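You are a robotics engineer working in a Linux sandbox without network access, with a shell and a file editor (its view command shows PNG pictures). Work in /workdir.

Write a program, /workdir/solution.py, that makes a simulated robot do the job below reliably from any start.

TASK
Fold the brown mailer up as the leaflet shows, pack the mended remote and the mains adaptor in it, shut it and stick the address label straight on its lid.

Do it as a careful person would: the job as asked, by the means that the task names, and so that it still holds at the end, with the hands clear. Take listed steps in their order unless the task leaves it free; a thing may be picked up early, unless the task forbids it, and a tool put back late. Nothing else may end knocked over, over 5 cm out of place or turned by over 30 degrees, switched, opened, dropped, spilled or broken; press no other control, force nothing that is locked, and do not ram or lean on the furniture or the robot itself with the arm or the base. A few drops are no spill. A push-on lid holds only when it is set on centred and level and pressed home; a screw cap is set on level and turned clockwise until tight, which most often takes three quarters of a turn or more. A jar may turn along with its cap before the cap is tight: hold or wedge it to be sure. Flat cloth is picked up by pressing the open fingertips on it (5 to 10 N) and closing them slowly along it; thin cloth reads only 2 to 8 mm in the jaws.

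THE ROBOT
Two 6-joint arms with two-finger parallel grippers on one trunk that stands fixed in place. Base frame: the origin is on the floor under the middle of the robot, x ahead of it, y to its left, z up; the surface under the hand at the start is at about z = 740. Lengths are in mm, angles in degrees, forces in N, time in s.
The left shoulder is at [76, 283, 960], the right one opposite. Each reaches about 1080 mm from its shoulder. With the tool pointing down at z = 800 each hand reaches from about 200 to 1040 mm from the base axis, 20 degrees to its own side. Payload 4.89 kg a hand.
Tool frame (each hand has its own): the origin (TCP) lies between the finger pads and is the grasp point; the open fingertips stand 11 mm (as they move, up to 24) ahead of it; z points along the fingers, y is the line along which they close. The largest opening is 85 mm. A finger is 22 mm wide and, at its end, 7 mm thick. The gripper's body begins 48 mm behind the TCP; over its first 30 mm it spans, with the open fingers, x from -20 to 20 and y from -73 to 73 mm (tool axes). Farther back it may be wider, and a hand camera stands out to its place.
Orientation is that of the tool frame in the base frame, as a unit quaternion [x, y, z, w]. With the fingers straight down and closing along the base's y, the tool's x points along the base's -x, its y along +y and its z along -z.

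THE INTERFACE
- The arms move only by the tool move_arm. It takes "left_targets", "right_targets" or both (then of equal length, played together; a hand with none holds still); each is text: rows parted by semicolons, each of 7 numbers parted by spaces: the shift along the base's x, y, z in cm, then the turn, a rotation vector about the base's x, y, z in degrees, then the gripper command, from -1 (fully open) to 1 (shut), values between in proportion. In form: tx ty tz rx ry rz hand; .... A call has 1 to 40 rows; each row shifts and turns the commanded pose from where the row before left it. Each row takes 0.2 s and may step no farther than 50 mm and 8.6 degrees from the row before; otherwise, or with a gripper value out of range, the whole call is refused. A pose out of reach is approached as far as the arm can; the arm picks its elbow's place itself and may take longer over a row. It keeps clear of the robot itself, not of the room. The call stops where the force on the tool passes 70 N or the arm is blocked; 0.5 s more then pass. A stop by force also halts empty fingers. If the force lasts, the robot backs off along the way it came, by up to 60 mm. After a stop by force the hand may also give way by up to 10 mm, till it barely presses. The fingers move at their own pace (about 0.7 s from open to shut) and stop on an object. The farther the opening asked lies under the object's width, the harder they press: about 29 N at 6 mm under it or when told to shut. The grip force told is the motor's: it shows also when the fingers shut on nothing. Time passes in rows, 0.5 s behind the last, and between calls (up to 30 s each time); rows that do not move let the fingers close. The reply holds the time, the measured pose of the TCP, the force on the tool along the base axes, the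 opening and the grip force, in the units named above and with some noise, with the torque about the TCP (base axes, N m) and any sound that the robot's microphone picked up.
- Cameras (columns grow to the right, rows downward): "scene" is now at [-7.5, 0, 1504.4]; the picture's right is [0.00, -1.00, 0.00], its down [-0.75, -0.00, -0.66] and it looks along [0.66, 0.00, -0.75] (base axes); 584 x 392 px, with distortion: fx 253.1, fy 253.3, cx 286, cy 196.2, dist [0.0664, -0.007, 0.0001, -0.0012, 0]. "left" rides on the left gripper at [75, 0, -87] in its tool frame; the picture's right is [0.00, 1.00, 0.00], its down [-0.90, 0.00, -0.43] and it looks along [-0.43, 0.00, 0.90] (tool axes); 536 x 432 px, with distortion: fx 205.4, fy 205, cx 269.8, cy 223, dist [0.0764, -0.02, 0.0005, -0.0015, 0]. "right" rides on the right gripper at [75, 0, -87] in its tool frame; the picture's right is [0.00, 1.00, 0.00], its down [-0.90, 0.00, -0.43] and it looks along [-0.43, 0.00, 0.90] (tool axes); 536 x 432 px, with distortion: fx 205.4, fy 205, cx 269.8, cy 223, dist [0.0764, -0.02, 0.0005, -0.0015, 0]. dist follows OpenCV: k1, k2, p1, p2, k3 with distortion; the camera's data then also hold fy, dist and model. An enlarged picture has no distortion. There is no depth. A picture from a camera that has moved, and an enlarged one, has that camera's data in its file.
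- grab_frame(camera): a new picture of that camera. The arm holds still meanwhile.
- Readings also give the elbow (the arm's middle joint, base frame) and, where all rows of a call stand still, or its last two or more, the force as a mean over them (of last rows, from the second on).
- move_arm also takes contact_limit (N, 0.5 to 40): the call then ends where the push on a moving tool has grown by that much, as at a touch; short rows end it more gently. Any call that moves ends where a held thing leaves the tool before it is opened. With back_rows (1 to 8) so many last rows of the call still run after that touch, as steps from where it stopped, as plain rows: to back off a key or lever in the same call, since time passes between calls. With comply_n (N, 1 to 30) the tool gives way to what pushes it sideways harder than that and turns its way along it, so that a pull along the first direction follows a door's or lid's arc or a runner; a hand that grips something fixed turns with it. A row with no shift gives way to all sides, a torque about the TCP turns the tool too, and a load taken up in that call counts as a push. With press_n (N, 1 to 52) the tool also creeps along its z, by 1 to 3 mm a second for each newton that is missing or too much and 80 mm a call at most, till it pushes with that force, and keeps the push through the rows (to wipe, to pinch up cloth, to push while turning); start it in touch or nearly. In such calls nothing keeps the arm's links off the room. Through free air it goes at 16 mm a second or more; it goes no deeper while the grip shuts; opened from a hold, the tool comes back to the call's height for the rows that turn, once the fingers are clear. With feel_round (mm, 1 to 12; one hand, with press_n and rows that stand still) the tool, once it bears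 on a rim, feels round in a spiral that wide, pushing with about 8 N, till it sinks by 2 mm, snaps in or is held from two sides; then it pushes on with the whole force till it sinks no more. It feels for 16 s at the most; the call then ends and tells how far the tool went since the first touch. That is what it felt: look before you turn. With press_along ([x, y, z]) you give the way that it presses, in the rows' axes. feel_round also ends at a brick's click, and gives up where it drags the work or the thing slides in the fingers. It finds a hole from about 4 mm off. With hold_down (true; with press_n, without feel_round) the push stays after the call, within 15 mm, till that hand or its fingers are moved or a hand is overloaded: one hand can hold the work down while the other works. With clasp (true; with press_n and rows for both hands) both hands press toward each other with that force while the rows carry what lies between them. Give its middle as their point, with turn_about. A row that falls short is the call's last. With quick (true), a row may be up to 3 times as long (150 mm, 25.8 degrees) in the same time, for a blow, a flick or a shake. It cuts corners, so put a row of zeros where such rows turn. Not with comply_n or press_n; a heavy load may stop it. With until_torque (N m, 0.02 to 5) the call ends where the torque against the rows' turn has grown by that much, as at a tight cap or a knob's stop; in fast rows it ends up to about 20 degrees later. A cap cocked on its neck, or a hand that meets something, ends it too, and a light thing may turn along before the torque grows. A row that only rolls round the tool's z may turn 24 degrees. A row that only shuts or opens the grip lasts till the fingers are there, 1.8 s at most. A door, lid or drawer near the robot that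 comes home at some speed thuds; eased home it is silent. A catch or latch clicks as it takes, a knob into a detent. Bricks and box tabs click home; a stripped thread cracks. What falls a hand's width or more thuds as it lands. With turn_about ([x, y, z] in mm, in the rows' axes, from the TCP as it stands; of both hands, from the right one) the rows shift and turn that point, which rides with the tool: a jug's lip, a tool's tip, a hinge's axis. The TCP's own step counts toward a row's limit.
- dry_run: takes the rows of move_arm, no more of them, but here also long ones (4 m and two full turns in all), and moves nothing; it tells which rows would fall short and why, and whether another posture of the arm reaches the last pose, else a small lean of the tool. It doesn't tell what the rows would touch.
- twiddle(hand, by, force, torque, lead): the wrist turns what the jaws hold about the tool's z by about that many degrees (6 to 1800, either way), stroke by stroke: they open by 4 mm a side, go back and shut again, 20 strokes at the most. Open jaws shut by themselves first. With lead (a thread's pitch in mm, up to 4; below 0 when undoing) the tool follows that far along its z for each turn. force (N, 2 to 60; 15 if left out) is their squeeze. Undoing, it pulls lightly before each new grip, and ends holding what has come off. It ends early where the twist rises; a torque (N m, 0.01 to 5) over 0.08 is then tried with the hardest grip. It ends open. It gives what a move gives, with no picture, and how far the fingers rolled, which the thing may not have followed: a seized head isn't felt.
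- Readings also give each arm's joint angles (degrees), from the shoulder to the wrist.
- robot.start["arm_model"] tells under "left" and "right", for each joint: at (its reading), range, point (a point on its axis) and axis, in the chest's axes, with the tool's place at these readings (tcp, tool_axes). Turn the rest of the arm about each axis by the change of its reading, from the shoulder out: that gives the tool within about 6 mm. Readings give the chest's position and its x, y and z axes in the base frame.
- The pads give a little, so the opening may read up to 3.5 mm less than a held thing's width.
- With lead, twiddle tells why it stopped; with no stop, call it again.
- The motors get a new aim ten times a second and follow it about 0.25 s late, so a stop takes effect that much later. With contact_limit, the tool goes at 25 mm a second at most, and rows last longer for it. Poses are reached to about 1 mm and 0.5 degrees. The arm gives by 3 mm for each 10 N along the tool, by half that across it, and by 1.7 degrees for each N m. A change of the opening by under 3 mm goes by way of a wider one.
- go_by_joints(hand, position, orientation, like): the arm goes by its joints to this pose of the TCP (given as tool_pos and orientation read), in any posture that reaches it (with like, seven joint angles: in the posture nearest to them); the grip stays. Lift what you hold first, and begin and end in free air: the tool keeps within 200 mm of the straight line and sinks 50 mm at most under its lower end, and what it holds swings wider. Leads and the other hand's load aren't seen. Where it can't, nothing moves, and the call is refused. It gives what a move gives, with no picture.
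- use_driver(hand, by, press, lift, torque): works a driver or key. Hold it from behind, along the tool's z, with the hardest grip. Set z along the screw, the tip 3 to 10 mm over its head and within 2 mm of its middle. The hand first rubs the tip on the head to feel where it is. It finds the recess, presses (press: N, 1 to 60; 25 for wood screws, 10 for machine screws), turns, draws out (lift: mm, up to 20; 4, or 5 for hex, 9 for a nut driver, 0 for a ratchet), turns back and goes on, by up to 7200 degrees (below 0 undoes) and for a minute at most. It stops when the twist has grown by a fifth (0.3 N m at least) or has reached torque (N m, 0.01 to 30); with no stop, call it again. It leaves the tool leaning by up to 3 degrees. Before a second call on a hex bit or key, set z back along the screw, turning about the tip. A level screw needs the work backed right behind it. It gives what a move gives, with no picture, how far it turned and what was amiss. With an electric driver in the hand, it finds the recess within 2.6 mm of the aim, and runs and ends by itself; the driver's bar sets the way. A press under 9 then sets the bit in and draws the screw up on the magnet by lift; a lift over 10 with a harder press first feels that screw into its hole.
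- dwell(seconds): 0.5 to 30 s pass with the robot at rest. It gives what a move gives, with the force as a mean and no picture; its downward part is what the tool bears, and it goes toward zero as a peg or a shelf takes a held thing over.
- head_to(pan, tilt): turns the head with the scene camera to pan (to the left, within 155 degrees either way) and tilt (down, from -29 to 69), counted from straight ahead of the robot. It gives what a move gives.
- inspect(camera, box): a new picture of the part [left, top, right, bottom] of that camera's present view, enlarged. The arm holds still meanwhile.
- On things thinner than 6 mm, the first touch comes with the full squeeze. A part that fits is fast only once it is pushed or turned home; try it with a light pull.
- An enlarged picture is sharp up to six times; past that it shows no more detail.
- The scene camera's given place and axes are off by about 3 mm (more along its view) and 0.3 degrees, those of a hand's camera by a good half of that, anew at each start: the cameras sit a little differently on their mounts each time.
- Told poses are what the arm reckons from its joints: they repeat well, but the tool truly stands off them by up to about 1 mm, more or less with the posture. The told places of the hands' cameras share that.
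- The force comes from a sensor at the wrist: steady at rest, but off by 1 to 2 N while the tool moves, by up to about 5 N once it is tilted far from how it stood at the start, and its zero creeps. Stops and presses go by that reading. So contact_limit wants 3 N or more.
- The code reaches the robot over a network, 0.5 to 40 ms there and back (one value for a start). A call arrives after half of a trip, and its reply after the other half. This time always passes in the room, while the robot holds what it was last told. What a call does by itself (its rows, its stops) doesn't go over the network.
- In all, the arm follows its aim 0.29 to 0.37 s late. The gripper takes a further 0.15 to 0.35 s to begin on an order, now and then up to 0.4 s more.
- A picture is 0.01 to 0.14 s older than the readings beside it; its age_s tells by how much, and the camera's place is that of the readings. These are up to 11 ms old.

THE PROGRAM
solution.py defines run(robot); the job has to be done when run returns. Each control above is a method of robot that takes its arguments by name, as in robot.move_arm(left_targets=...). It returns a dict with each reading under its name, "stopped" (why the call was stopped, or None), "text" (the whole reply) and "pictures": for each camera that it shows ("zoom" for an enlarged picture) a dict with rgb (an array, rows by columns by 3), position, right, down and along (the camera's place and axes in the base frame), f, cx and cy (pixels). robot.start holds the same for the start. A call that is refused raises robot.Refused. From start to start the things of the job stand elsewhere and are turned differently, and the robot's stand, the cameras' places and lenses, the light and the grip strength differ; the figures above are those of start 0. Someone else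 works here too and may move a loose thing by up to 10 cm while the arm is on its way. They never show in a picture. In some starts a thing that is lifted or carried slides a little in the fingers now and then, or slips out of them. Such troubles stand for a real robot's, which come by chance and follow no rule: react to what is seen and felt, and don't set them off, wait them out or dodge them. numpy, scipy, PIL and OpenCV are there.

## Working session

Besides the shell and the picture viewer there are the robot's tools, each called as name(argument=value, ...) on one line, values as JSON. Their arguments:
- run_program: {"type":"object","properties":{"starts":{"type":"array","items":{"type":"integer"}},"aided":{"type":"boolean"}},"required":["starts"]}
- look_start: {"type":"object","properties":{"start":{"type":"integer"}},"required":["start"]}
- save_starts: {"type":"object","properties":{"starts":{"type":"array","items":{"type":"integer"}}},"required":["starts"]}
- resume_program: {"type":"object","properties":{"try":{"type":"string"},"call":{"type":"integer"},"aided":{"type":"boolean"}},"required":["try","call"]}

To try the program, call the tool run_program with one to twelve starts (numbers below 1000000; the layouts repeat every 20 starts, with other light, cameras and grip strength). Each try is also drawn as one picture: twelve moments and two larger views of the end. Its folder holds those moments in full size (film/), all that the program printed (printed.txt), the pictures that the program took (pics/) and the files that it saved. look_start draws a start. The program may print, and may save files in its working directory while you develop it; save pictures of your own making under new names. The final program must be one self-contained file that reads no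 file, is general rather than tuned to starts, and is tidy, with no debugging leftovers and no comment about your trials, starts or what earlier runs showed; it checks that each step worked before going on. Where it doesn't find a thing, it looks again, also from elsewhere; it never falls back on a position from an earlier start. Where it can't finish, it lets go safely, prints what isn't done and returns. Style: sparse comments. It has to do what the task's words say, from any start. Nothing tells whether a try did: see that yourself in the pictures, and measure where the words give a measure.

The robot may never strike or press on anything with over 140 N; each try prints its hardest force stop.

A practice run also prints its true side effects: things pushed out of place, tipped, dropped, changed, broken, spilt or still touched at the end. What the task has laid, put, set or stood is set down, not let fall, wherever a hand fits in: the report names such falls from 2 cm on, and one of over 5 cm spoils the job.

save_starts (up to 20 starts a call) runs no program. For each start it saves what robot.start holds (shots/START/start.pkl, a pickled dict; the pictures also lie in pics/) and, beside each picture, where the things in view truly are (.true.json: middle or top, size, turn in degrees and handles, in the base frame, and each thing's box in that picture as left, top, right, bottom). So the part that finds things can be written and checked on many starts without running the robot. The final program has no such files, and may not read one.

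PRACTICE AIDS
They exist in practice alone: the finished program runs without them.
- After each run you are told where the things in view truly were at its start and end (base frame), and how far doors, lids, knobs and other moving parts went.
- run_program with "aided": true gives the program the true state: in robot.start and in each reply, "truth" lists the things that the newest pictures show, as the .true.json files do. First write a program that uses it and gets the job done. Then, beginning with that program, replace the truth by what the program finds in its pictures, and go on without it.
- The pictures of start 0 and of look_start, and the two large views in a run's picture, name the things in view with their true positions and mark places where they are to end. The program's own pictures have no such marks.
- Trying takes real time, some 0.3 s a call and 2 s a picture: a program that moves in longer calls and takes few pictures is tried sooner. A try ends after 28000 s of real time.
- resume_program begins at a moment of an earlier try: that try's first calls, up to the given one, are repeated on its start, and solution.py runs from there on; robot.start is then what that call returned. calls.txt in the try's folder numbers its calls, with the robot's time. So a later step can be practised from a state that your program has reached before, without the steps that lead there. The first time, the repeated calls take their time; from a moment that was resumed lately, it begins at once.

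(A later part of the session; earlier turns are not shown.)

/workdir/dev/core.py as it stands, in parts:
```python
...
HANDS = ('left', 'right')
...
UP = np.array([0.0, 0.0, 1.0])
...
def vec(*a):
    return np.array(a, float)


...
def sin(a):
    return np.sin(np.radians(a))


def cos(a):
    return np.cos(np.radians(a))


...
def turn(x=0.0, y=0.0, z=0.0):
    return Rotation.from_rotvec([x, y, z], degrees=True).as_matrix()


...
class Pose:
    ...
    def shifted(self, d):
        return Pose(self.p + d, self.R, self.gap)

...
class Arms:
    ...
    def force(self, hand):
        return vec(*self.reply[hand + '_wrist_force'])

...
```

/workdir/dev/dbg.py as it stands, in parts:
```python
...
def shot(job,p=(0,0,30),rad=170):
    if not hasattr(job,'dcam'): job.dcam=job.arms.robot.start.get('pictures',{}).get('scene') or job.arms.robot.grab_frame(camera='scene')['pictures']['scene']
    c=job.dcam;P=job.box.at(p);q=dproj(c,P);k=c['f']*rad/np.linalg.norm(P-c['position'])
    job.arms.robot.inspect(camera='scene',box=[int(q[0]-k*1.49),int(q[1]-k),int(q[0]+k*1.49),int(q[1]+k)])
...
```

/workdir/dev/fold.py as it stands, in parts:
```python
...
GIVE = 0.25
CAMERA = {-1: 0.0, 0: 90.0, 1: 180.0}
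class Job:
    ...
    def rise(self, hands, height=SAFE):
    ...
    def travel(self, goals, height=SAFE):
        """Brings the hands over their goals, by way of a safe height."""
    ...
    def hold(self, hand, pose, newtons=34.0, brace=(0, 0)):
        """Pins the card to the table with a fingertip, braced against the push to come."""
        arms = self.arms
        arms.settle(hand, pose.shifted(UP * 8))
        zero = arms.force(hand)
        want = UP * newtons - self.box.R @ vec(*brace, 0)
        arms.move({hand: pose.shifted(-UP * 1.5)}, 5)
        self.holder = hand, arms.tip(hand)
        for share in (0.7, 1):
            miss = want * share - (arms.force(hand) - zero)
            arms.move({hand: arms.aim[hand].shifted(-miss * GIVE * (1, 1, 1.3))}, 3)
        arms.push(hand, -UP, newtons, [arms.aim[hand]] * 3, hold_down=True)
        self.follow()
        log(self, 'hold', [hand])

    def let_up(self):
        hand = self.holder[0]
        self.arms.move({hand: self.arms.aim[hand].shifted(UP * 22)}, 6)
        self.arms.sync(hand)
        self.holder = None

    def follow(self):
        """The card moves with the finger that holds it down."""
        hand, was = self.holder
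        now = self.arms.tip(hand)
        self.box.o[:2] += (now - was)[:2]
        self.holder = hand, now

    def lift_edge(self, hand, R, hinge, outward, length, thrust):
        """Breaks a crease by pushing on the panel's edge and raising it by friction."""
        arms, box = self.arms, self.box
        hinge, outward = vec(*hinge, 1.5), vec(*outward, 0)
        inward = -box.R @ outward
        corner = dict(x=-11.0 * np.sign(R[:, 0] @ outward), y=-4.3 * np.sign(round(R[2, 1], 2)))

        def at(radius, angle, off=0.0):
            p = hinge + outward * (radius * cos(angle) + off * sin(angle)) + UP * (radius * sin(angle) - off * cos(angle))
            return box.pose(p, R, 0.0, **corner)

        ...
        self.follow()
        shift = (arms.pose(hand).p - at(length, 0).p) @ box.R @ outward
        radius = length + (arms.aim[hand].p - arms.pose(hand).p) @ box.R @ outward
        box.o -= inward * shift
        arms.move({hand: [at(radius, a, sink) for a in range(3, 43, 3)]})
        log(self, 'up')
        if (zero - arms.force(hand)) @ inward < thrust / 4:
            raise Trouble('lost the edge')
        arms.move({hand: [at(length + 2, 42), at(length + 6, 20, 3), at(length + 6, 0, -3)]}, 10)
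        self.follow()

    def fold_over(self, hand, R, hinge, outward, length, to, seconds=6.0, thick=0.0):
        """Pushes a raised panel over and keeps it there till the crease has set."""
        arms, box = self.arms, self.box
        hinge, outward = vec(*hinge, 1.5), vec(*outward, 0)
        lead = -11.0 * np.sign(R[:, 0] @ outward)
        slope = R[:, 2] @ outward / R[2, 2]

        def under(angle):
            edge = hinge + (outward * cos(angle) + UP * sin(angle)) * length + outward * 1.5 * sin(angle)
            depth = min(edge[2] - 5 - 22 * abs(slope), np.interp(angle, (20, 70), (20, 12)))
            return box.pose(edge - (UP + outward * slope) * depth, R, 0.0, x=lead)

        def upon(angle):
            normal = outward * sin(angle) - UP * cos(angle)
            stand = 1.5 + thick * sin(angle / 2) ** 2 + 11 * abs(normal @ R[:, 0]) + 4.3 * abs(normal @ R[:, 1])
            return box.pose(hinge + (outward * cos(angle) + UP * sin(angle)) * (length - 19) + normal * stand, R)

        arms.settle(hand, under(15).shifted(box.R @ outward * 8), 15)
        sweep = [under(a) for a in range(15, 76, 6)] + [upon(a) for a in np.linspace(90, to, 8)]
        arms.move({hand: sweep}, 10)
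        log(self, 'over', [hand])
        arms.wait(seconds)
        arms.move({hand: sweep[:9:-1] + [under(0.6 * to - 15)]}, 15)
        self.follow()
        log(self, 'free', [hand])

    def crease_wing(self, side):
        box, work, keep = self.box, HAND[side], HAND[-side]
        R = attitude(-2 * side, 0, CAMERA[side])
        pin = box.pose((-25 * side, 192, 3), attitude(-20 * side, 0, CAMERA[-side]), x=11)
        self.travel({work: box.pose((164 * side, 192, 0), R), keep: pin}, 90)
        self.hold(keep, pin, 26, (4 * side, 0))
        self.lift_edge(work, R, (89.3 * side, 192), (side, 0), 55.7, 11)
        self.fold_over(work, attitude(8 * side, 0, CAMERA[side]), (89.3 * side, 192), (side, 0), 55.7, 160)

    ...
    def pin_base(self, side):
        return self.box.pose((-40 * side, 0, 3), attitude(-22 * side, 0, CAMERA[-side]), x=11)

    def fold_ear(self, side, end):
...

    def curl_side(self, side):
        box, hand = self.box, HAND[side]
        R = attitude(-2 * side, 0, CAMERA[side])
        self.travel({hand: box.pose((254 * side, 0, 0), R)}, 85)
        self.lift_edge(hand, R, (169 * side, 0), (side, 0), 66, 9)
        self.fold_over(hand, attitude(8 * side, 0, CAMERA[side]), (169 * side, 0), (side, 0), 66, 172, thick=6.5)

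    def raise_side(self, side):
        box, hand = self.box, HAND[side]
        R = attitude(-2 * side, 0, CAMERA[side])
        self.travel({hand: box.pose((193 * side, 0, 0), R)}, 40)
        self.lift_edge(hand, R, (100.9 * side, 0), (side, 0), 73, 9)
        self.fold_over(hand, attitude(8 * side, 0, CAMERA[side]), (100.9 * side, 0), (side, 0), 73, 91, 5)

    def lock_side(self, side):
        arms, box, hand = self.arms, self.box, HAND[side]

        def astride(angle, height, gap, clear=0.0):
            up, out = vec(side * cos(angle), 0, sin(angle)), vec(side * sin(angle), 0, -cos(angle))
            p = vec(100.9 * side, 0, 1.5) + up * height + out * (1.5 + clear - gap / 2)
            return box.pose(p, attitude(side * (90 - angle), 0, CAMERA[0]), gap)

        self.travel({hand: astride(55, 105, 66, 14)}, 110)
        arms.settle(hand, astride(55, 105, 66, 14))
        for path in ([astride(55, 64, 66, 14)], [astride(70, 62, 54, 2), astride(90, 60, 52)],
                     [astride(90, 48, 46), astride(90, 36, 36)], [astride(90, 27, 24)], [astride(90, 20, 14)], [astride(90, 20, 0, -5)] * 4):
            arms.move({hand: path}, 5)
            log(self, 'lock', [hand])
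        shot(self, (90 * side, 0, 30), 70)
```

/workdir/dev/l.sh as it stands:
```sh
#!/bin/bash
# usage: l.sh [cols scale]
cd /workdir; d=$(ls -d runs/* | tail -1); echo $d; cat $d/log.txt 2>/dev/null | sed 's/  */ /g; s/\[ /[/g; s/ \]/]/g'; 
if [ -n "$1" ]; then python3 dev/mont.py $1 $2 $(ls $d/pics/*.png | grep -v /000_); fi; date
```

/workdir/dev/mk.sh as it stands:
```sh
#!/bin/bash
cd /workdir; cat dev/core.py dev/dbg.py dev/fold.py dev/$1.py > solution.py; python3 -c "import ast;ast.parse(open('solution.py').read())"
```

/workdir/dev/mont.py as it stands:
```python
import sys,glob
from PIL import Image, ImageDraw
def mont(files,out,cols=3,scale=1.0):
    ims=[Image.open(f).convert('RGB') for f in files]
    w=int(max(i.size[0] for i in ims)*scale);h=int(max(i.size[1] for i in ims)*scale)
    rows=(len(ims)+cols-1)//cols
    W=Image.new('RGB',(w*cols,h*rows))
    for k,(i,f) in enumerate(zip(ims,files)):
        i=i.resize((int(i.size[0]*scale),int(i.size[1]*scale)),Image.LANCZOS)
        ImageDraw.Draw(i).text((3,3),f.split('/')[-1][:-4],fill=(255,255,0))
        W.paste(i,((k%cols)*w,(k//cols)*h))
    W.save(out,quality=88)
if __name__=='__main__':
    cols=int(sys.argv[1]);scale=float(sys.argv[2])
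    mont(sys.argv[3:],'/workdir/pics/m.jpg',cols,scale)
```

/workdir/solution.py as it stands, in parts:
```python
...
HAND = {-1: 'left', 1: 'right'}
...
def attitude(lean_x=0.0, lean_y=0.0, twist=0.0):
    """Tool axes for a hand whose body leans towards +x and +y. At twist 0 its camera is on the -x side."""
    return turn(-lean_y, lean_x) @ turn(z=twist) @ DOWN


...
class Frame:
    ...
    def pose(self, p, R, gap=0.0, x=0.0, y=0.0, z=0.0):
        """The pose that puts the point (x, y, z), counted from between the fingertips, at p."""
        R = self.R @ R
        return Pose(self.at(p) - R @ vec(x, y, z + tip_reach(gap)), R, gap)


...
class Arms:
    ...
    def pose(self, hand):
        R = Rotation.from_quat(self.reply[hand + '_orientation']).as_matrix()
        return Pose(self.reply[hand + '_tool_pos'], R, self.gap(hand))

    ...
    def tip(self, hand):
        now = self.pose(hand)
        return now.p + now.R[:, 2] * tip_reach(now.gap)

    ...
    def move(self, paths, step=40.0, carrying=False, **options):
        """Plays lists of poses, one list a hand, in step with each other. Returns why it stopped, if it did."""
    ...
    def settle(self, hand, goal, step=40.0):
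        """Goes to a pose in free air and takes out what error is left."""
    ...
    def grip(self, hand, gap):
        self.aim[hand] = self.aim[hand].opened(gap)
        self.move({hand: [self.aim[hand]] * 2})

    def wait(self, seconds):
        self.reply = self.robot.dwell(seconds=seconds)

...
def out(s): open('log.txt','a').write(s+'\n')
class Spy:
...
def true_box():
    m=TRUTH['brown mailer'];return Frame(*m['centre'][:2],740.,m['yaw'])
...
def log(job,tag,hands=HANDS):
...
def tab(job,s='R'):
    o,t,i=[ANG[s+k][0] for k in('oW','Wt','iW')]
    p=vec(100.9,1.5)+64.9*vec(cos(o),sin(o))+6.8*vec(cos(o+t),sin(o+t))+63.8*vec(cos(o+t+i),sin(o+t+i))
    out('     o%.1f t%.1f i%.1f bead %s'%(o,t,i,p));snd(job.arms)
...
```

```bash
cd /workdir
sed 's/  */ /g' runs/024_start0/log.txt | cut -c1-150 | tail -22
```

```text
 travel 0 enough 25
hold #28 t237 l[-29.9 -0.1 6.3] F[-3 -4 25] box[ 0.2 -2.4]-1/0 
 travel 0 enough 25
ear #32 t242 r[142. -68.5 33.6] F[ 1 -3 0] g3.2 box[ 1. -1.2]-1/0 RfE=-7
ear50 #33 t245 r[126.7 -27.6 37.3] F[ 2 -1 -3] g3.2 box[ 0.8 -0.2]+0/0 RfE=51
ear100 #34 t248 r[ 89.5 -17.8 37.8] F[ 2 -1 -2] g2.8 box[ 0.8 -0.2]+0/0 RfE=100
ear130 #35 t250 r[ 68.6 -27.4 37.5] F[ 1 -2 0] g3.2 box[ 0.8 -0.2]+0/0 RfE=130
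ear150 #36 t252 r[ 58.5 -39.5 36.2] F[ 2 -1 -1] g3.2 box[ 0.8 -0.2]+0/0 RfE=150
free #40 t265 r[ 98.4 -23.1 90. ] F[0 1 0] g23.9 box[ 0.4 -1.6]+0/0 RfE=88
 travel 0 enough 25
ear #44 t273 r[142.3 67.9 34.3] F[-1 -2 2] g3.2 box[ 0.4 -1.6]+0/0 RbE=-9 bW=84
ear50 #45 t276 r[126.8 26.5 38. ] F[ 0 -3 2] g3.2 box[ 0.4 -1.6]+0/0 RbE=50
ear100 #46 t278 r[89.7 16.7 39. ] F[ 1 -3 3] g2.8 box[ 0.4 -1.6]+0/0 RbE=100
ear130 #47 t281 r[68.2 27.3 38.3] F[ 0 -4 2] g2.8 box[ 0.4 -1.6]+0/0 Lid=-61 RbE=130
ear150 #48 t283 r[58.4 39.1 36.9] F[-1 -3 2] g3.2 near-6 box[ 0.4 -1.6]+0/0 RbE=150
free #52 t296 r[99.6 21.4 89.2] F[0 0 1] g23.9 box[ 0.2 -0.9]+0/0 RbE=88 bW=81
 travel 0 enough 25
table #56 t303 r[254.4 -0.8 0.8] F[0 0 1] box[ 0.2 -0.9]+0/0 
edge #58 t305 r[246.6 0.6 0.6] F[8 1 3] box[ 0.2 -0.9]+0/0 
up #59 t308 l[-30.6 -0.2 6. ] F[-1 0 26] r[231.1 0.6 43.6] F[7 0 4] box[-0.5 -0.9]+0/0 RWt=16 RiW=25
over #62 t318 r[123.2 1.2 15.5] F[ 1 -2 2] box[-3.3 -1.5]+0/0 RWt=13 RiW=154
free #64 t327 r[183.6 1.1 52.4] F[1 0 0] box[-1.3 -1.5]+0/0 RWt=5 RiW=92
```

```bash
cd /workdir; python3 - <<'E'
s=open('dev/fold.py').read()
i=s.index('    def curl_side')
s=s[:i]+'''    def raise_side(self, side):
        box, hand = self.box, HAND[side]
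        R, pushing = attitude(-2 * side, 0, CAMERA[side]), attitude(8 * side, 0, CAMERA[side])
        self.travel({hand: box.pose((254 * side, 0, 0), R)}, 85)
        self.lift_edge(hand, R, (169 * side, 0), (side, 0), 66, 9)
        self.fold_over(hand, pushing, (169 * side, 0), (side, 0), 66, 105, 0.5)
        self.lift_edge(hand, R, (100.9 * side, 0), (side, 0), 73, 9)
        self.fold_over(hand, pushing, (100.9 * side, 0), (side, 0), 73, 91, 3)

    def lock_side(self, side):
        arms, box, hand = self.arms, self.box, HAND[side]

        def astride(u, w, lean, gap):
            return box.pose((u * side, 0, w), attitude(lean * side, 0, CAMERA[0]), gap, y=-side * gap / 2)

        arms.move({hand: box.pose((215 * side, 0, 60), attitude(15 * side, 0, CAMERA[side]))})
        arms.settle(hand, astride(205, 58, 45, 52))
        for goal in ((170, 57, 45, 52), (140, 58, 45, 52), (113, 52, 42, 52), (103.5, 56, 20, 50), (103, 56, 0, 46), (103, 46, 0, 42), (103, 36, 0, 34),
                     (103, 27, 0, 24), (103, 20, 0, 16), (103, 18, 0, 10)):
            arms.move({hand: astride(*goal)}, 6)
            log(self, 'lock', [hand]);tab(self, 'R' if side > 0 else 'L')
'''
open('dev/fold.py','w').write(s)
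E
cat > dev/e9.py <<'E'
def run(robot):
    job=Job(Spy(robot));a=job.arms;job.box=b=true_box()
    a.aim['left'].gap=0;a.aim['right'].gap=24
    job.holder='left',a.tip('left')
    try:
        job.raise_side(1);job.lock_side(1)
        a.wait(2);tab(job)
        a.grip('right',24);log(job,'open');tab(job)
        job.rise(['right'],100);tab(job)
    except Trouble as e: out(str(e))
E
dev/mk.sh e9; python3 - <<'E'
import sys;sys.path.insert(0,'/workdir')
import solution as s
print(s.attitude(0,0,90).round(2))
E
```

```text
[[-0. -1.  0.]
 [-1.  0.  0.]
 [ 0.  0. -1.]]
```

resume_program(try="024_start0", call=147, aided=true)

```text
start 0: the program ran to its end; ended at 322 s after 15 calls; force stops 1, the hardest at 88 N; side effects: px mailer is still touched; px mailer right inner is still touched; picture: runs/034_start0/film.png
truly, at the start (base frame, mm): brown mailer middle [606.0, 53.0, 741.0], turned -104.0 degrees; mended remote middle [622.0, 327.0, 748.0], turned -84.0 degrees; brown mailer inside top [610.0, 52.0, 743.0], turned -104.0 degrees; mains adaptor middle [760.0, 282.0, 751.0], turned -24.0 degrees; address label middle [665.0, -315.0, 815.0], turned -101.0 degrees; brown mailer right inner wall middle [556.0, -146.0, 741.0], turned to 0.0 degrees (shut 90.0, open 0.0); brown mailer right wall top middle [565.0, -111.0, 741.0], turned to 0.0 degrees (shut 90.0, open 0.0); brown mailer right outer wall middle [573.0, -77.0, 741.0], turned to -0.0 degrees (shut 90.0, open 0.0); brown mailer right back ear middle [663.0, -89.0, 741.0], turned to 0.0 degrees (shut 90.0, open 0.0); label feeder middle [701.0, -322.0, 777.0], turned -101.0 degrees; brown mailer right front ear middle [488.0, -45.0, 741.0], turned to -0.0 degrees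 (shut 90.0, open 0.0); brown mailer right lid wing middle [755.0, -101.0, 741.0], turned to 0.0 degrees (shut 90.0, open 0.0); brown mailer left front ear middle [548.0, 195.0, 741.0], turned to -0.0 degrees (shut 90.0, open 0.0); brown mailer left inner wall middle [655.0, 252.0, 741.0], turned to 0.0 degrees (shut 90.0, open 0.0); brown mailer back wall middle [695.0, 31.0, 741.0], turned to -0.0 degrees (shut 90.0, open 0.0); brown mailer left wall top middle [647.0, 217.0, 741.0], turned to 0.0 degrees (shut 90.0, open 0.0)
truly, at the end (base frame, mm): brown mailer middle [589.0, 47.0, 741.0], turned -101.0 degrees; mended remote middle [622.0, 327.0, 748.0], turned -84.0 degrees; brown mailer inside top [593.0, 47.0, 743.0], turned -101.0 degrees; mains adaptor middle [760.0, 282.0, 751.0], turned -24.0 degrees; address label middle [665.0, -315.0, 815.0], turned -101.0 degrees; brown mailer right inner wall middle [556.0, -127.0, 773.0], turned to 80.5 degrees (shut 90.0, open 0.0); brown mailer right wall top middle [557.0, -119.0, 741.0], turned to 0.6 degrees (shut 90.0, open 0.0); brown mailer front wall middle [528.0, 59.0, 774.0], turned to 84.7 degrees (shut 90.0, open 0.0); brown mailer back wall middle [653.0, 35.0, 774.0], turned to 79.3 degrees (shut 90.0, open 0.0); brown mailer right outer wall middle [564.0, -84.0, 741.0], turned to -0.1 degrees (shut 90.0, open 0.0); brown mailer left outer wall middle [614.0, 179.0, 742.0], turned to 0.0 degrees (shut 90.0, open 0.0); brown mailer right front ear middle [536.0, -43.0, 775.0], turned to 88.3 degrees (shut 90.0, open 0.0); brown mailer right back ear middle [609.0, -57.0, 777.0], turned to 87.8 degrees (shut 90.0, open 0.0); brown mailer left front ear middle [546.0, 181.0, 772.0], turned to -9.9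 degrees (shut 90.0, open 0.0); brown mailer left back ear middle [683.0, 154.0, 771.0], turned to -18.0 degrees (shut 90.0, open 0.0); brown mailer left wall top middle [620.0, 214.0, 742.0], turned to -0.0 degrees (shut 90.0, open 0.0)
truly, parts that move: brown mailer right inner wall turns from 90 (shut) to 0 (open) degrees: 0 at the start, 0 to 86.6 on the way, 80.5 at the end; brown mailer right wall top turns from 90 (shut) to 0 (open) degrees: 0 at the start, -2.1 to 14.9 on the way, 0.6 at the end; brown mailer right outer wall turns from 90 (shut) to 0 (open) degrees: -0 at the start, -0.1 to 7.7 on the way, -0.1 at the end; brown mailer right back ear turns from 90 (shut) to 0 (open) degrees: 0 at the start, -18.2 to 150.5 on the way, 87.8 at the end; brown mailer right front ear turns from 90 (shut) to 0 (open) degrees: -0 at the start, -23.7 to 150.1 on the way, 88.3 at the end; brown mailer right lid wing turns from 90 (shut) to 0 (open) degrees: 0 at the start, 0 to 90.3 on the way, 90.2 at the end; brown mailer left front ear turns from 90 (shut) to 0 (open) degrees: -0 at the start, -23.7 to -0 on the way, -9.9 at the end; brown mailer left inner wall turns from 90 (shut) to 0 (open) degrees: 0 at the start, 0 to 0 on the way, -0 at the end
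```

```bash
cd /workdir; dev/l.sh
```

```text
runs/034_start0
 travel 0 enough 25
table #3 t302 r[254.7 -0.4 0.7] F[1 0 1] box[0. 0.]+0/0 LbE=-18 LfE=-10 Lid=-61 RLidw=90 RbE=88 RfE=88 bW=81 fW=85
edge #5 t304 r[246.6 0.3 0.7] F[6 -1 4] box[0. 0.]+0/0 
edge #6 t304 r[246.5 0.2 0.7] F[9 -1 4] box[0. 0.]+0/0 
up #7 t308 l[-30.4 0.7 6.1] F[-1 0 25] r[230.9 0.6 43.8] F[9 -2 5] box[-0.3 0.]+0/0 RWt=15 RiW=26
over #11 t316 r[168.4 -0.1 48.8] F[2 0 0] box[-4.2 0.2]+0/0 RWt=12 RiW=87 RoW=8
free #13 t320 r[225.4 -0.6 33.] F[0 0 0] box[-1.9 0.2]+0/0 RWt=1 RiW=45 RoW=1
 !STOP #15 stopped in row 1 (right hand): the force on the tool passed its limit at 88 N (the readings are from after the stop); the commanded pose is now the me
a hand ran into something
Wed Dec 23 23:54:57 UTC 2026
```

```bash
cd /workdir
python3 - <<'E'
s=open('dev/fold.py').read()
i=s.index('    def raise_side');j=s.index('    def lock_side')
s=s[:i]+'''    def raise_side(self, side):
        arms, box, hand = self.arms, self.box, HAND[side]
        R = attitude(-2 * side, 0, CAMERA[side])
        self.travel({hand: box.pose((254 * side, 0, 0), R)}, 85)
        self.lift_edge(hand, R, (169 * side, 0), (side, 0), 66, 9)

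        def behind(u, w, lean):
            return box.pose((u * side, 0, w), attitude(lean * side, 0, CAMERA[side]), x=-11)

        def along(wall, bend, length):
            return (100.9 + 72 * cos(wall) + length * cos(wall + bend), 1.5 + 72 * sin(wall) + length * sin(wall + bend))

        arms.settle(hand, behind(238, 11, 20), 15)
        way = [(226, 12), (218, 24), (205, 42), (190, 62), along(35, 33, 42), along(50, 34, 40), along(70, 35, 38), along(88, 36, 38),
               along(90, 55, 38), along(90, 75, 38), along(90, 90, 38)]
        for u, w in way:
            arms.move({hand: behind(u, w, 20)}, 8)
            log(self, 'side', [hand])
        arms.wait(3)
        arms.move({hand: [behind(*along(88, 50, 42), 20), behind(*along(65, 45, 45), 20), behind(205, 90, 20)]}, 15)
        self.follow()
        log(self, 'free', [hand])

'''+s[j:]
s=s.replace("        arms.move({hand: box.pose((215 * side, 0, 60), attitude(15 * side, 0, CAMERA[side]))})\n","")
s=s.replace("astride(205, 58, 45, 52))","astride(215, 58, 45, 52))")
open('dev/fold.py','w').write(s)
E
dev/mk.sh e9
```

```text
(no output)
```

resume_program(try="024_start0", call=147, aided=true)

```text
start 0: the program ran to its end; ended at 357 s after 37 calls; force stops 0; side effects: px mailer is still touched; picture: runs/035_start0/film.png
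truly, at the start (base frame, mm): brown mailer middle [606.0, 53.0, 741.0], turned -104.0 degrees; mended remote middle [622.0, 327.0, 748.0], turned -84.0 degrees; brown mailer inside top [610.0, 52.0, 743.0], turned -104.0 degrees; mains adaptor middle [760.0, 282.0, 751.0], turned -24.0 degrees; address label middle [665.0, -315.0, 815.0], turned -101.0 degrees; brown mailer right inner wall middle [556.0, -146.0, 741.0], turned to 0.0 degrees (shut 90.0, open 0.0); brown mailer right wall top middle [565.0, -111.0, 741.0], turned to 0.0 degrees (shut 90.0, open 0.0); brown mailer right outer wall middle [573.0, -77.0, 741.0], turned to -0.0 degrees (shut 90.0, open 0.0); brown mailer right back ear middle [663.0, -89.0, 741.0], turned to 0.0 degrees (shut 90.0, open 0.0); label feeder middle [701.0, -322.0, 777.0], turned -101.0 degrees; brown mailer right front ear middle [488.0, -45.0, 741.0], turned to -0.0 degrees (shut 90.0, open 0.0); brown mailer right lid wing middle [755.0, -101.0, 741.0], turned to 0.0 degrees (shut 90.0, open 0.0); brown mailer left front ear middle [548.0, 195.0, 741.0], turned to -0.0 degrees (shut 90.0, open 0.0); brown mailer left inner wall middle [655.0, 252.0, 741.0], turned to 0.0 degrees (shut 90.0, open 0.0); brown mailer back wall middle [695.0, 31.0, 741.0], turned to -0.0 degrees (shut 90.0, open 0.0); brown mailer left wall top middle [647.0, 217.0, 741.0], turned to 0.0 degrees (shut 90.0, open 0.0)
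truly, at the end (base frame, mm): brown mailer middle [587.0, 45.0, 741.0], turned -101.0 degrees; mended remote middle [622.0, 327.0, 748.0], turned -84.0 degrees; brown mailer inside top [591.0, 44.0, 743.0], turned -101.0 degrees; address label middle [665.0, -315.0, 815.0], turned -101.0 degrees; brown mailer front wall middle [526.0, 57.0, 774.0], turned to 84.7 degrees (shut 90.0, open 0.0); brown mailer back wall middle [651.0, 32.0, 774.0], turned to 79.4 degrees (shut 90.0, open 0.0); brown mailer right back ear middle [607.0, -59.0, 777.0], turned to 87.7 degrees (shut 90.0, open 0.0); brown mailer right front ear middle [534.0, -45.0, 775.0], turned to 88.3 degrees (shut 90.0, open 0.0); brown mailer left outer wall middle [613.0, 176.0, 742.0], turned to 0.1 degrees (shut 90.0, open 0.0); brown mailer left front ear middle [545.0, 178.0, 772.0], turned to -9.9 degrees (shut 90.0, open 0.0); brown mailer left back ear middle [682.0, 151.0, 771.0], turned to -18.0 degrees (shut 90.0, open 0.0); brown mailer right lid wing middle [686.0, -65.0, 847.0], turned to 90.2 degrees (shut 90.0, open 0.0); brown mailer right outer wall middle [562.0, -86.0, 742.0], turned to 0.1 degrees (shut 90.0, open 0.0); brown mailer left wall top middle [619.0, 211.0, 742.0], turned to -0.0 degrees (shut 90.0, open 0.0); brown mailer right wall top middle [555.0, -122.0, 742.0], turned to -0.8 degrees (shut 90.0, open 0.0); brown mailer lid middle [710.0, 21.0, 824.0], turned to -60.6 degrees (shut 90.0, open 0.0)
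truly, parts that move: brown mailer right inner wall turns from 90 (shut) to 0 (open) degrees: 0 at the start, 0 to 43.2 on the way, 22.6 at the end; brown mailer right wall top turns from 90 (shut) to 0 (open) degrees: 0 at the start, -0.9 to 14.8 on the way, -0.8 at the end; brown mailer right outer wall turns from 90 (shut) to 0 (open) degrees: -0 at the start, -0.1 to 0.1 on the way, 0.1 at the end; brown mailer right back ear turns from 90 (shut) to 0 (open) degrees: 0 at the start, 0 to 87.8 on the way, 87.7 at the end; brown mailer right front ear turns from 90 (shut) to 0 (open) degrees: -0 at the start, -0 to 88.4 on the way, 88.3 at the end; brown mailer right lid wing turns from 90 (shut) to 0 (open) degrees: 0 at the start, 0 to 90.2 on the way, 90.2 at the end; brown mailer left front ear turns from 90 (shut) to 0 (open) degrees: -0 at the start, -9.9 to -0 on the way, -9.9 at the end; brown mailer left inner wall turns from 90 (shut) to 0 (open) degrees: 0 at the start, 0 to 0 on the way, 0 at the end
```

```bash
cd /workdir; dev/l.sh
```

```text
runs/035_start0
 travel 0 enough 25
table #3 t302 r[254.7 -0.2 0.7] F[1 0 1] box[0. 0.]+0/0 LLidw=94 LbE=-18 LfE=-10 Lid=-61 RLidw=90 RbE=88 RfE=88 bW=81 fW=85
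edge #5 t304 r[246.6 0.3 0.6] F[7 -1 4] box[0. 0.]+0/0 
edge #6 t304 r[246.6 0.3 0.7] F[10 -1 7] box[0. 0.]+0/0 
up #7 t308 l[-30.3 0.7 6.1] F[-1 0 25] r[231. 0.3 43.4] F[9 -2 5] box[-0.3 0.]+0/0 RWt=15 RiW=26
side #10 t312 r[240.9 0.7 8.4] F[19 -2 3] box[-3.1 -0.5]+0/0 RWt=-0 RiW=9
side #11 t313 r[235. 1.1 22.5] F[23 -3 8] box[-5.2 0.1]+0/0 RWt=2 RiW=20
side #12 t314 r[219.7 1.1 43.8] F[18 -4 15] box[-5.2 0.1]+0/0 RiW=43
side #13 t315 r[199.1 0.6 57.9] F[1 0 0] box[-5.2 0.1]+0/0 RWt=-1 RiW=23
side #14 t317 r[185.4 0. 77.6] F[1 -1 0] box[-5.2 0.1]+0/0 
side #15 t318 r[160.5 0.6 92.5] F[1 -1 0] box[-5.2 0.1]+0/0 
side #16 t320 r[125.5 0.7 101.3] F[2 -1 0] box[-5.2 0.1]+0/0 
side #17 t321 r[91.7 0.4 100.6] F[2 -2 0] box[-5.2 0.1]+0/0 
side #18 t322 r[78.7 0.9 90.7] F[1 -1 1] box[-5.2 0.1]+0/0 
side #19 t323 r[73. 0.7 79.] F[1 -1 1] box[-5.2 0.1]+0/0 
side #20 t324 r[72.7 1.2 69.5] F[2 -1 1] box[-5.2 0.1]+0/0 
free #22 t331 r[217.2 0.6 85.9] F[1 -1 1] box[-2.4 -0.2]+0/0 
lock #25 t337 r[152. 0.4 75.7] F[4 -2 1] g52.4 box[-1.4 -0.]+0/0 
 o0.1 t-0.8 i22.6 bead [231.8 25.3]
lock #26 t339 r[121.9 0.9 76.1] F[3 -3 0] g52.4 box[-1.4 -0.]+0/0 
 o0.1 t-0.8 i22.6 bead [231.8 25.3]
lock #27 t341 r[93.8 0.4 68.9] F[3 -2 0] g52.4 box[-1.4 -0.]+0/0 
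 o0.1 t-0.8 i22.6 bead [231.8 25.3]
lock #28 t342 r[80.4 1. 65.1] F[2 -1 0] g50.4 box[-1.4 -0.]+0/0 
 o0.1 t-0.8 i22.6 bead [231.8 25.3]
lock #29 t344 r[80.2 0.7 56.3] F[0 -1 0] g46.5 box[-1.4 -0.]+0/0 
 o0.1 t-0.8 i22.6 bead [231.8 25.3]
lock #30 t345 r[82. 0.7 46.] F[0 0 0] g42.3 box[-1.4 -0.]+0/0 
 o0.1 t-0.8 i22.6 bead [231.8 25.3]
lock #31 t347 r[86.2 0.6 35.8] F[0 0 1] g34.5 box[-1.4 -0.]+0/0 
 o0.1 t-0.8 i22.6 bead [231.8 25.3]
lock #32 t348 r[91.3 0.8 26.9] F[0 1 0] g24.4 box[-1.4 -0.]+0/0 
 o0.1 t-0.8 i22.6 bead [231.8 25.3]
lock #33 t350 r[95.1 1.1 20.1] F[0 0 0] g16.3 box[-1.4 -0.]+0/0 
 o0.1 t-0.8 i22.6 bead [231.8 25.3]
lock #34 t351 r[98.8 0.5 17.9] F[0 1 1] g10.3 box[-1.4 -0.]+0/0 
 o0.1 t-0.8 i22.6 bead [231.8 25.3]
 o0.1 t-0.8 i22.6 bead [231.8 25.3]
open #36 t355 l[-29.1 0.6 6.3] F[-7 0 25] r[98.7 0.1 18.7] F[-1 1 0] g24.4 box[-1.4 -0.]+0/0 
 o0.1 t-0.8 i22.6 bead [231.8 25.3]
 o0.1 t-0.8 i22.6 bead [231.8 25.3]
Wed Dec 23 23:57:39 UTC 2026
```

```bash
cd /workdir; python3 - <<'E'
s=open('dev/fold.py').read()
s=s.replace("def lift_edge(self, hand, R, hinge, outward, length, thrust):","def lift_edge(self, hand, R, hinge, outward, length, thrust, release=True):")
s=s.replace("""        arms.move({hand: [at(length + 2, 42), at(length + 6, 20, 3), at(length + 6, 0, -3)]}, 10)
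""","""        if release:
            arms.move({hand: [at(length + 2, 42), at(length + 6, 20, 3), at(length + 6, 0, -3)]}, 10)
""")
s=s.replace("(side, 0), 66, 9)\n\n        def behind","(side, 0), 66, 9, False)\n\n        def behind")
s=s.replace("""        arms.settle(hand, behind(238, 11, 20), 15)
        way = [(226, 12), (218, 24), (205, 42), (190, 62), along""","""        for way in ((211, 43, 3), (202, 45, 12), (195, 52, 20)):
            arms.move({hand: behind(*way)}, 4)
            log(self, 'side', [hand])
        way = [(186, 64), along""")
open('dev/fold.py','w').write(s)
E
dev/mk.sh e9
```

```text
(no output)
```

resume_program(try="024_start0", call=147, aided=true)

```text
start 0: the program ran to its end; ended at 355 s after 36 calls; force stops 0; side effects: px mailer is still touched; picture: runs/036_start0/film.png
truly, at the start (base frame, mm): brown mailer middle [606.0, 53.0, 741.0], turned -104.0 degrees; mended remote middle [622.0, 327.0, 748.0], turned -84.0 degrees; brown mailer inside top [610.0, 52.0, 743.0], turned -104.0 degrees; mains adaptor middle [760.0, 282.0, 751.0], turned -24.0 degrees; address label middle [665.0, -315.0, 815.0], turned -101.0 degrees; brown mailer right inner wall middle [556.0, -146.0, 741.0], turned to 0.0 degrees (shut 90.0, open 0.0); brown mailer right wall top middle [565.0, -111.0, 741.0], turned to 0.0 degrees (shut 90.0, open 0.0); brown mailer right outer wall middle [573.0, -77.0, 741.0], turned to -0.0 degrees (shut 90.0, open 0.0); brown mailer right back ear middle [663.0, -89.0, 741.0], turned to 0.0 degrees (shut 90.0, open 0.0); label feeder middle [701.0, -322.0, 777.0], turned -101.0 degrees; brown mailer right front ear middle [488.0, -45.0, 741.0], turned to -0.0 degrees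 (shut 90.0, open 0.0); brown mailer right lid wing middle [755.0, -101.0, 741.0], turned to 0.0 degrees (shut 90.0, open 0.0); brown mailer left front ear middle [548.0, 195.0, 741.0], turned to -0.0 degrees (shut 90.0, open 0.0); brown mailer left inner wall middle [655.0, 252.0, 741.0], turned to 0.0 degrees (shut 90.0, open 0.0); brown mailer back wall middle [695.0, 31.0, 741.0], turned to -0.0 degrees (shut 90.0, open 0.0); brown mailer left wall top middle [647.0, 217.0, 741.0], turned to 0.0 degrees (shut 90.0, open 0.0)
truly, at the end (base frame, mm): brown mailer middle [586.0, 41.0, 741.0], turned -101.0 degrees; mended remote middle [622.0, 327.0, 748.0], turned -84.0 degrees; brown mailer inside top [590.0, 40.0, 743.0], turned -101.0 degrees; address label middle [665.0, -315.0, 815.0], turned -101.0 degrees; brown mailer right inner wall middle [564.0, -70.0, 813.0], turned to 73.2 degrees (shut 90.0, open 0.0); brown mailer front wall middle [525.0, 53.0, 774.0], turned to 84.8 degrees (shut 90.0, open 0.0); brown mailer back wall middle [649.0, 29.0, 774.0], turned to 80.6 degrees (shut 90.0, open 0.0); brown mailer right wall top middle [559.0, -98.0, 796.0], turned to 30.0 degrees (shut 90.0, open 0.0); brown mailer right back ear middle [604.0, -63.0, 777.0], turned to 88.1 degrees (shut 90.0, open 0.0); brown mailer right front ear middle [532.0, -49.0, 775.0], turned to 88.5 degrees (shut 90.0, open 0.0); brown mailer left outer wall middle [611.0, 172.0, 742.0], turned to 0.1 degrees (shut 90.0, open 0.0); brown mailer right outer wall middle [563.0, -78.0, 767.0], turned to 51.6 degrees (shut 90.0, open 0.0); brown mailer left front ear middle [544.0, 175.0, 772.0], turned to -9.9 degrees (shut 90.0, open 0.0); brown mailer left back ear middle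 [680.0, 147.0, 771.0], turned to -18.0 degrees (shut 90.0, open 0.0); brown mailer right lid wing middle [683.0, -69.0, 848.0], turned to 90.2 degrees (shut 90.0, open 0.0); brown mailer left wall top middle [618.0, 207.0, 742.0], turned to -0.0 degrees (shut 90.0, open 0.0)
truly, parts that move: brown mailer right inner wall turns from 90 (shut) to 0 (open) degrees: 0 at the start, 0 to 132.1 on the way, 73.2 at the end; brown mailer right wall top turns from 90 (shut) to 0 (open) degrees: 0 at the start, 0 to 58.2 on the way, 30 at the end; brown mailer right outer wall turns from 90 (shut) to 0 (open) degrees: -0 at the start, -0.1 to 90.4 on the way, 51.6 at the end; brown mailer right back ear turns from 90 (shut) to 0 (open) degrees: 0 at the start, 0 to 90 on the way, 88.1 at the end; brown mailer right front ear turns from 90 (shut) to 0 (open) degrees: -0 at the start, -0 to 90.1 on the way, 88.5 at the end; brown mailer right lid wing turns from 90 (shut) to 0 (open) degrees: 0 at the start, 0 to 90.2 on the way, 90.2 at the end; brown mailer left front ear turns from 90 (shut) to 0 (open) degrees: -0 at the start, -9.9 to -0 on the way, -9.9 at the end; brown mailer left inner wall turns from 90 (shut) to 0 (open) degrees: 0 at the start, 0 to 0 on the way, 0 at the end
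```

```bash
cd /workdir; dev/l.sh
```

```text
runs/036_start0
 travel 0 enough 25
table #3 t302 r[254.7 -0.2 0.7] F[0 1 0] box[0. 0.]+0/0 LLidw=94 LbE=-18 LfE=-10 Lid=-61 RLidw=90 RbE=88 RfE=88 bW=81 fW=85
edge #5 t304 r[246.6 0.3 0.6] F[7 -1 4] box[0. 0.]+0/0 
edge #6 t304 r[246.5 0.4 0.6] F[11 -1 7] box[0. 0.]+0/0 
up #7 t308 l[-30.2 0.7 6.1] F[-1 0 25] r[230.8 0.4 43.7] F[7 -1 4] box[-0.3 -0.]+0/0 RWt=15 RiW=26
side #8 t309 r[224.9 0.6 46.4] F[13 -4 12] box[-0.2 0.]+0/0 RWt=5 RiW=44
side #9 t310 r[216.5 0.6 50.1] F[16 -5 22] box[-0.2 0.]+0/0 RWt=0 RiW=58
side #10 t311 r[204.6 0.2 47.9] F[2 -1 0] box[-0.2 0.]+0/0 RWt=8 RiW=46 RoW=9
side #11 t313 r[196.1 1.1 59.5] F[2 -2 0] box[-0.2 0.]+0/0 RoW=15
side #12 t314 r[185.7 1.9 77.] F[2 -1 0] box[-0.2 0.]+0/0 RoW=25
side #13 t315 r[160.7 1.4 92.1] F[3 0 1] box[-0.2 0.]+0/0 RWt=10 RiW=49 RoW=39
side #14 t317 r[125.3 1.7 102.1] F[3 0 1] box[-0.2 0.]+0/0 RiW=51 RoW=58
side #15 t318 r[91.5 1.5 101.] F[2 -1 2] box[-0.2 0.]+0/0 RoW=76
side #16 t319 r[79.5 1.7 91.5] F[2 -1 3] box[-0.2 0.]+0/0 RWt=13 RiW=61 RoW=80
side #17 t320 r[73.4 2. 79.9] F[2 1 3] box[-0.2 0.]+0/0 RiW=80 RoW=82
side #18 t321 r[72.2 1.8 69.8] F[1 -2 4] box[-0.2 0.]+0/0 RiW=103
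free #20 t328 r[215. 1.7 85.8] F[1 -1 0] box[0. -0.]+0/0 RWt=2 RiW=58 RoW=45
lock #23 t334 r[151.7 0.3 76.1] F[4 -2 0] g52.4 box[0. -0.]+0/0 RiW=64 RoW=49
 o48.9 t1.7 i64.5 bead [120.8 113.4]
lock #24 t336 r[121.8 0.8 76.9] F[4 -2 0] g52.4 box[0. -0.]+0/0 RiW=71 RoW=63
 o63.4 t2.9 i70.8 bead [86. 109.2]
lock #25 t338 r[93.9 0.5 70.5] F[3 -2 1] g52.4 box[0. -0.]+0/0 RWt=4 RiW=78 RoW=78
 o77.7 t4.4 i78.1 bead [55.6 93.3]
lock #26 t340 r[80.6 0.7 65.6] F[2 -1 0] g50.8 box[0. -0.]+0/0 RiW=88 RoW=87
 o86.9 t5.7 i87.9 bead [40.3 72.5]
lock #27 t341 r[80. 0.4 57.2] F[0 1 2] g46.5 box[0. -0.]+0/0 RWt=8 RbE=90 RiW=104 RoW=90
 o89.7 t8.5 i103.7 bead [41.1 49.3]
lock #28 t343 r[82.3 0.1 47.4] F[0 1 2] g42.3 box[0. -0.]+0/0 RiW=116
 o88.4 t9.1 i116.2 bead [48.7 37.7]
lock #29 t344 r[86.1 0.2 36.4] F[-2 0 1] g34.0 box[0. -0.]+0/0 RiW=132
 o90.1 t9.4 i132.1 bead [60. 23.1]
lock #30 t346 r[91.6 0.8 27.9] F[-2 -1 2] g26.9 box[0. -0.]+0/0 RWt=33 RfE=90 RiW=125
 o90.3 t32.7 i125.4 bead [73.4 12.8]
 !STOP #31 stopped in row 2 (right hand): the held thing left the tool; the commanded pose is now the measured one
lock #32 t348 r[94.5 0. 20.3] F[-3 2 2] g16.8 box[0. -0.]+0/0 RWt=48 RiW=123
 o90.4 t47.7 i123.2 bead [85.7 7.9]
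lock #33 t350 r[96.5 0.1 19.1] F[-5 1 2] g10.8 box[0. -0.]+0/0 RWt=55
 o90.4 t55.3 i121.9 bead [92.2 6.5]
 o90.4 t58.2 i120.7 bead [93.9 6.1]
open #35 t354 l[-30. 0.9 6.1] F[0 0 26] r[98.1 -0.1 18.6] F[-1 0 0] g23.9 box[0. -0.]+0/0 RWt=53 RiW=119
 o90.1 t52.6 i118.9 bead [86.1 7.4]
 o51.6 t30.0 i73.2 bead [84.5 86.3]
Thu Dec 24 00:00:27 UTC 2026
```

```bash
cd /workdir; python3 - <<'E'
s=open('dev/fold.py').read()
s=s.replace("def lift_edge(self, hand, R, hinge, outward, length, thrust, release=True):","def lift_edge(self, hand, R, hinge, outward, length, thrust):")
s=s.replace("""        if release:
            arms.move({hand: [at(length + 2, 42)""","""        arms.move({hand: [at(length + 2, 42)""")
i=s.index('    def fold_over');j=s.index('    def crease_wing')
s=s[:i]+'''    def beneath(self, R, hinge, outward, length, angle):
        """The pose in which the side of the finger bears a raised panel's edge."""
        hinge, outward = vec(*hinge, 1.5), vec(*outward, 0)
        slope = R[:, 2] @ outward / R[2, 2]
        edge = hinge + (outward * cos(angle) + UP * sin(angle)) * length + outward * 1.5 * sin(angle)
        depth = min(edge[2] - 5 - 22 * abs(slope), np.interp(angle, (20, 70), (20, 12)))
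        return self.box.pose(edge - (UP + outward * slope) * depth, R, 0.0, x=-11.0 * np.sign(R[:, 0] @ outward))

    def fold_over(self, hand, R, hinge, outward, length, to):
        """Pushes a raised panel over and keeps it there till the crease has set."""
        arms, box = self.arms, self.box
        under = lambda angle: self.beneath(R, hinge, outward, length, angle)
        root, out = vec(*hinge, 1.5), vec(*outward, 0)

        def upon(angle):
            normal = out * sin(angle) - UP * cos(angle)
            stand = 1.5 + 11 * abs(normal @ R[:, 0]) + 4.3 * abs(normal @ R[:, 1])
            return box.pose(root + (out * cos(angle) + UP * sin(angle)) * (length - 19) + normal * stand, R)

        arms.settle(hand, under(15).shifted(box.R @ out * 8), 15)
        sweep = [under(a) for a in range(15, 76, 6)] + [upon(a) for a in np.linspace(90, to, 8)]
        arms.move({hand: sweep}, 10)
        log(self, 'over', [hand])
        arms.wait(6)
        arms.move({hand: sweep[:9:-1] + [under(0.6 * to - 15)]}, 15)
        self.follow()
        log(self, 'free', [hand])

'''+s[j:]
i=s.index('    def raise_side')
s=s[:i]+'''    def raise_side(self, side):
        arms, box, hand = self.arms, self.box, HAND[side]
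        R, panel = attitude(-2 * side, 0, CAMERA[side]), ((169 * side, 0), (side, 0), 66)
        self.travel({hand: box.pose((254 * side, 0, 0), R)}, 85)
        self.lift_edge(hand, R, *panel, 9)

        def behind(u, w):
            return box.pose((u * side, 0, w), attitude(20 * side, 0, CAMERA[side]), x=-11)

        sweep = [self.beneath(attitude(4 * side, 0, CAMERA[side]), *panel, a) for a in range(12, 55, 6)]
        arms.settle(hand, sweep[0].shifted(box.R @ vec(8 * side, 0, 0)), 15)
        arc = [behind(*p) for p in ((195, 52), (186, 64), (176, 82), (150, 97), (115, 106), (82, 105), (66, 92), (62, 78))]
        arms.move({hand: sweep + arc}, 10)
        log(self, 'side', [hand])
        arms.move({hand: [behind(75, 105), behind(120, 110), behind(205, 90)]}, 20)
        self.follow()
        log(self, 'free', [hand])

    def lock_side(self, side):
        arms, box, hand = self.arms, self.box, HAND[side]

        def astride(u, w, gap, out, ahead=0.0):
            return box.pose((u * side, ahead * 0.57, w), attitude(out * side, -ahead, CAMERA[0]), gap, y=-side * gap / 2)

        arms.settle(hand, astride(200, 58, 52, 45))
        way = ((140, 58, 52, 45), (113, 52, 52, 42), (103.5, 56, 50, 20), (103, 56, 46, 0), (103, 46, 42, 0), (103, 40, 34, 0, 15),
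               (103, 36, 27, 0, 30), (103, 32, 21, 0, 42), (103, 27, 17, 0, 42))
        arms.move({hand: [astride(*p) for p in way]}, 8)
        log(self, 'astride', [hand]);tab(self, 'R' if side > 0 else 'L')
        self.bear(hand, UP * 26, (0.4, 0.7, 1, 1))
        arms.wait(2)
        log(self, 'press', [hand]);tab(self, 'R' if side > 0 else 'L')
        pressing, top = arms.aim[hand], box.at((96 * side, 0, 69))
        for roll in range(6, 21, 2):
            Q = turn(*box.R @ vec(0, -roll * side, 0))
            arms.move({hand: [Pose(top + Q @ (pressing.p - top), Q @ pressing.R, pressing.gap)] * 4})
            log(self, 'roll', [hand]);tab(self, 'R' if side > 0 else 'L')
            if 'click' in arms.reply.get('heard', ''):
                break
        arms.move({hand: pressing.shifted(-UP * 4)})
        arms.wait(6)
        log(self, 'set', [hand]);tab(self, 'R' if side > 0 else 'L')
        arms.move({hand: [astride(103, 30, 17, 0, 42), astride(107, 45, 22, 0, 42), astride(107, 85, 22, 0, 30)]}, 12)
        self.follow()
        log(self, 'free', [hand]);tab(self, 'R' if side > 0 else 'L')
'''
s=s.replace('''        zero = arms.force(hand)
        want = UP * newtons - self.box.R @ vec(*brace, 0)
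        arms.move({hand: pose.shifted(-UP * 1.5)}, 5)
        self.holder = hand, arms.tip(hand)
        for share in (0.7, 1):
            miss = want * share - (arms.force(hand) - zero)
            arms.move({hand: arms.aim[hand].shifted(-miss * GIVE * (1, 1, 1.3))}, 3)
''','''        zero = arms.force(hand)
        arms.move({hand: pose.shifted(-UP * 1.5)}, 5)
        self.holder = hand, arms.tip(hand)
        self.bear(hand, UP * newtons - self.box.R @ vec(*brace, 0), (0.7, 1), zero)
''')
s=s.replace('''    def let_up(self):''','''    def bear(self, hand, force, shares, zero=None):
        """Leans on what the hand touches till it is pushed back with this force."""
        arms = self.arms
        zero = arms.force(hand) if zero is None else zero
        for share in shares:
            miss = force * share - (arms.force(hand) - zero)
            arms.move({hand: arms.aim[hand].shifted(-miss * GIVE * (1, 1, 1.3))}, 3)

    def let_up(self):''')
open('dev/fold.py','w').write(s)
E
cat > dev/e9.py <<'E'
def run(robot):
    job=Job(Spy(robot));a=job.arms;job.box=b=true_box()
    a.aim['left'].gap=0;a.aim['right'].gap=24
    job.holder='left',a.tip('left')
    try:
        job.raise_side(1);job.lock_side(1)
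        pin=job.pin_base(-1)
        job.rise(HANDS,110);job.box=b=true_box()
        job.travel({'right':pin,'left':b.pose((-142,-68,0),attitude(0,0,90),55)},110)
        job.hold('right',pin,26)
        job.fold_ear(-1,-1);job.fold_ear(-1,1)
        job.raise_side(-1);job.lock_side(-1)
    except Trouble as e: out(str(e))
    job.rise(HANDS,150);log(job,'end')
    job.travel({'right':job.box.pose((300,0,150),attitude(0,0,90)),'left':job.box.pose((-300,0,150),attitude(0,0,90))});shot(job,(0,40,30),150)
E
dev/mk.sh e9
```

```text
(no output)
```

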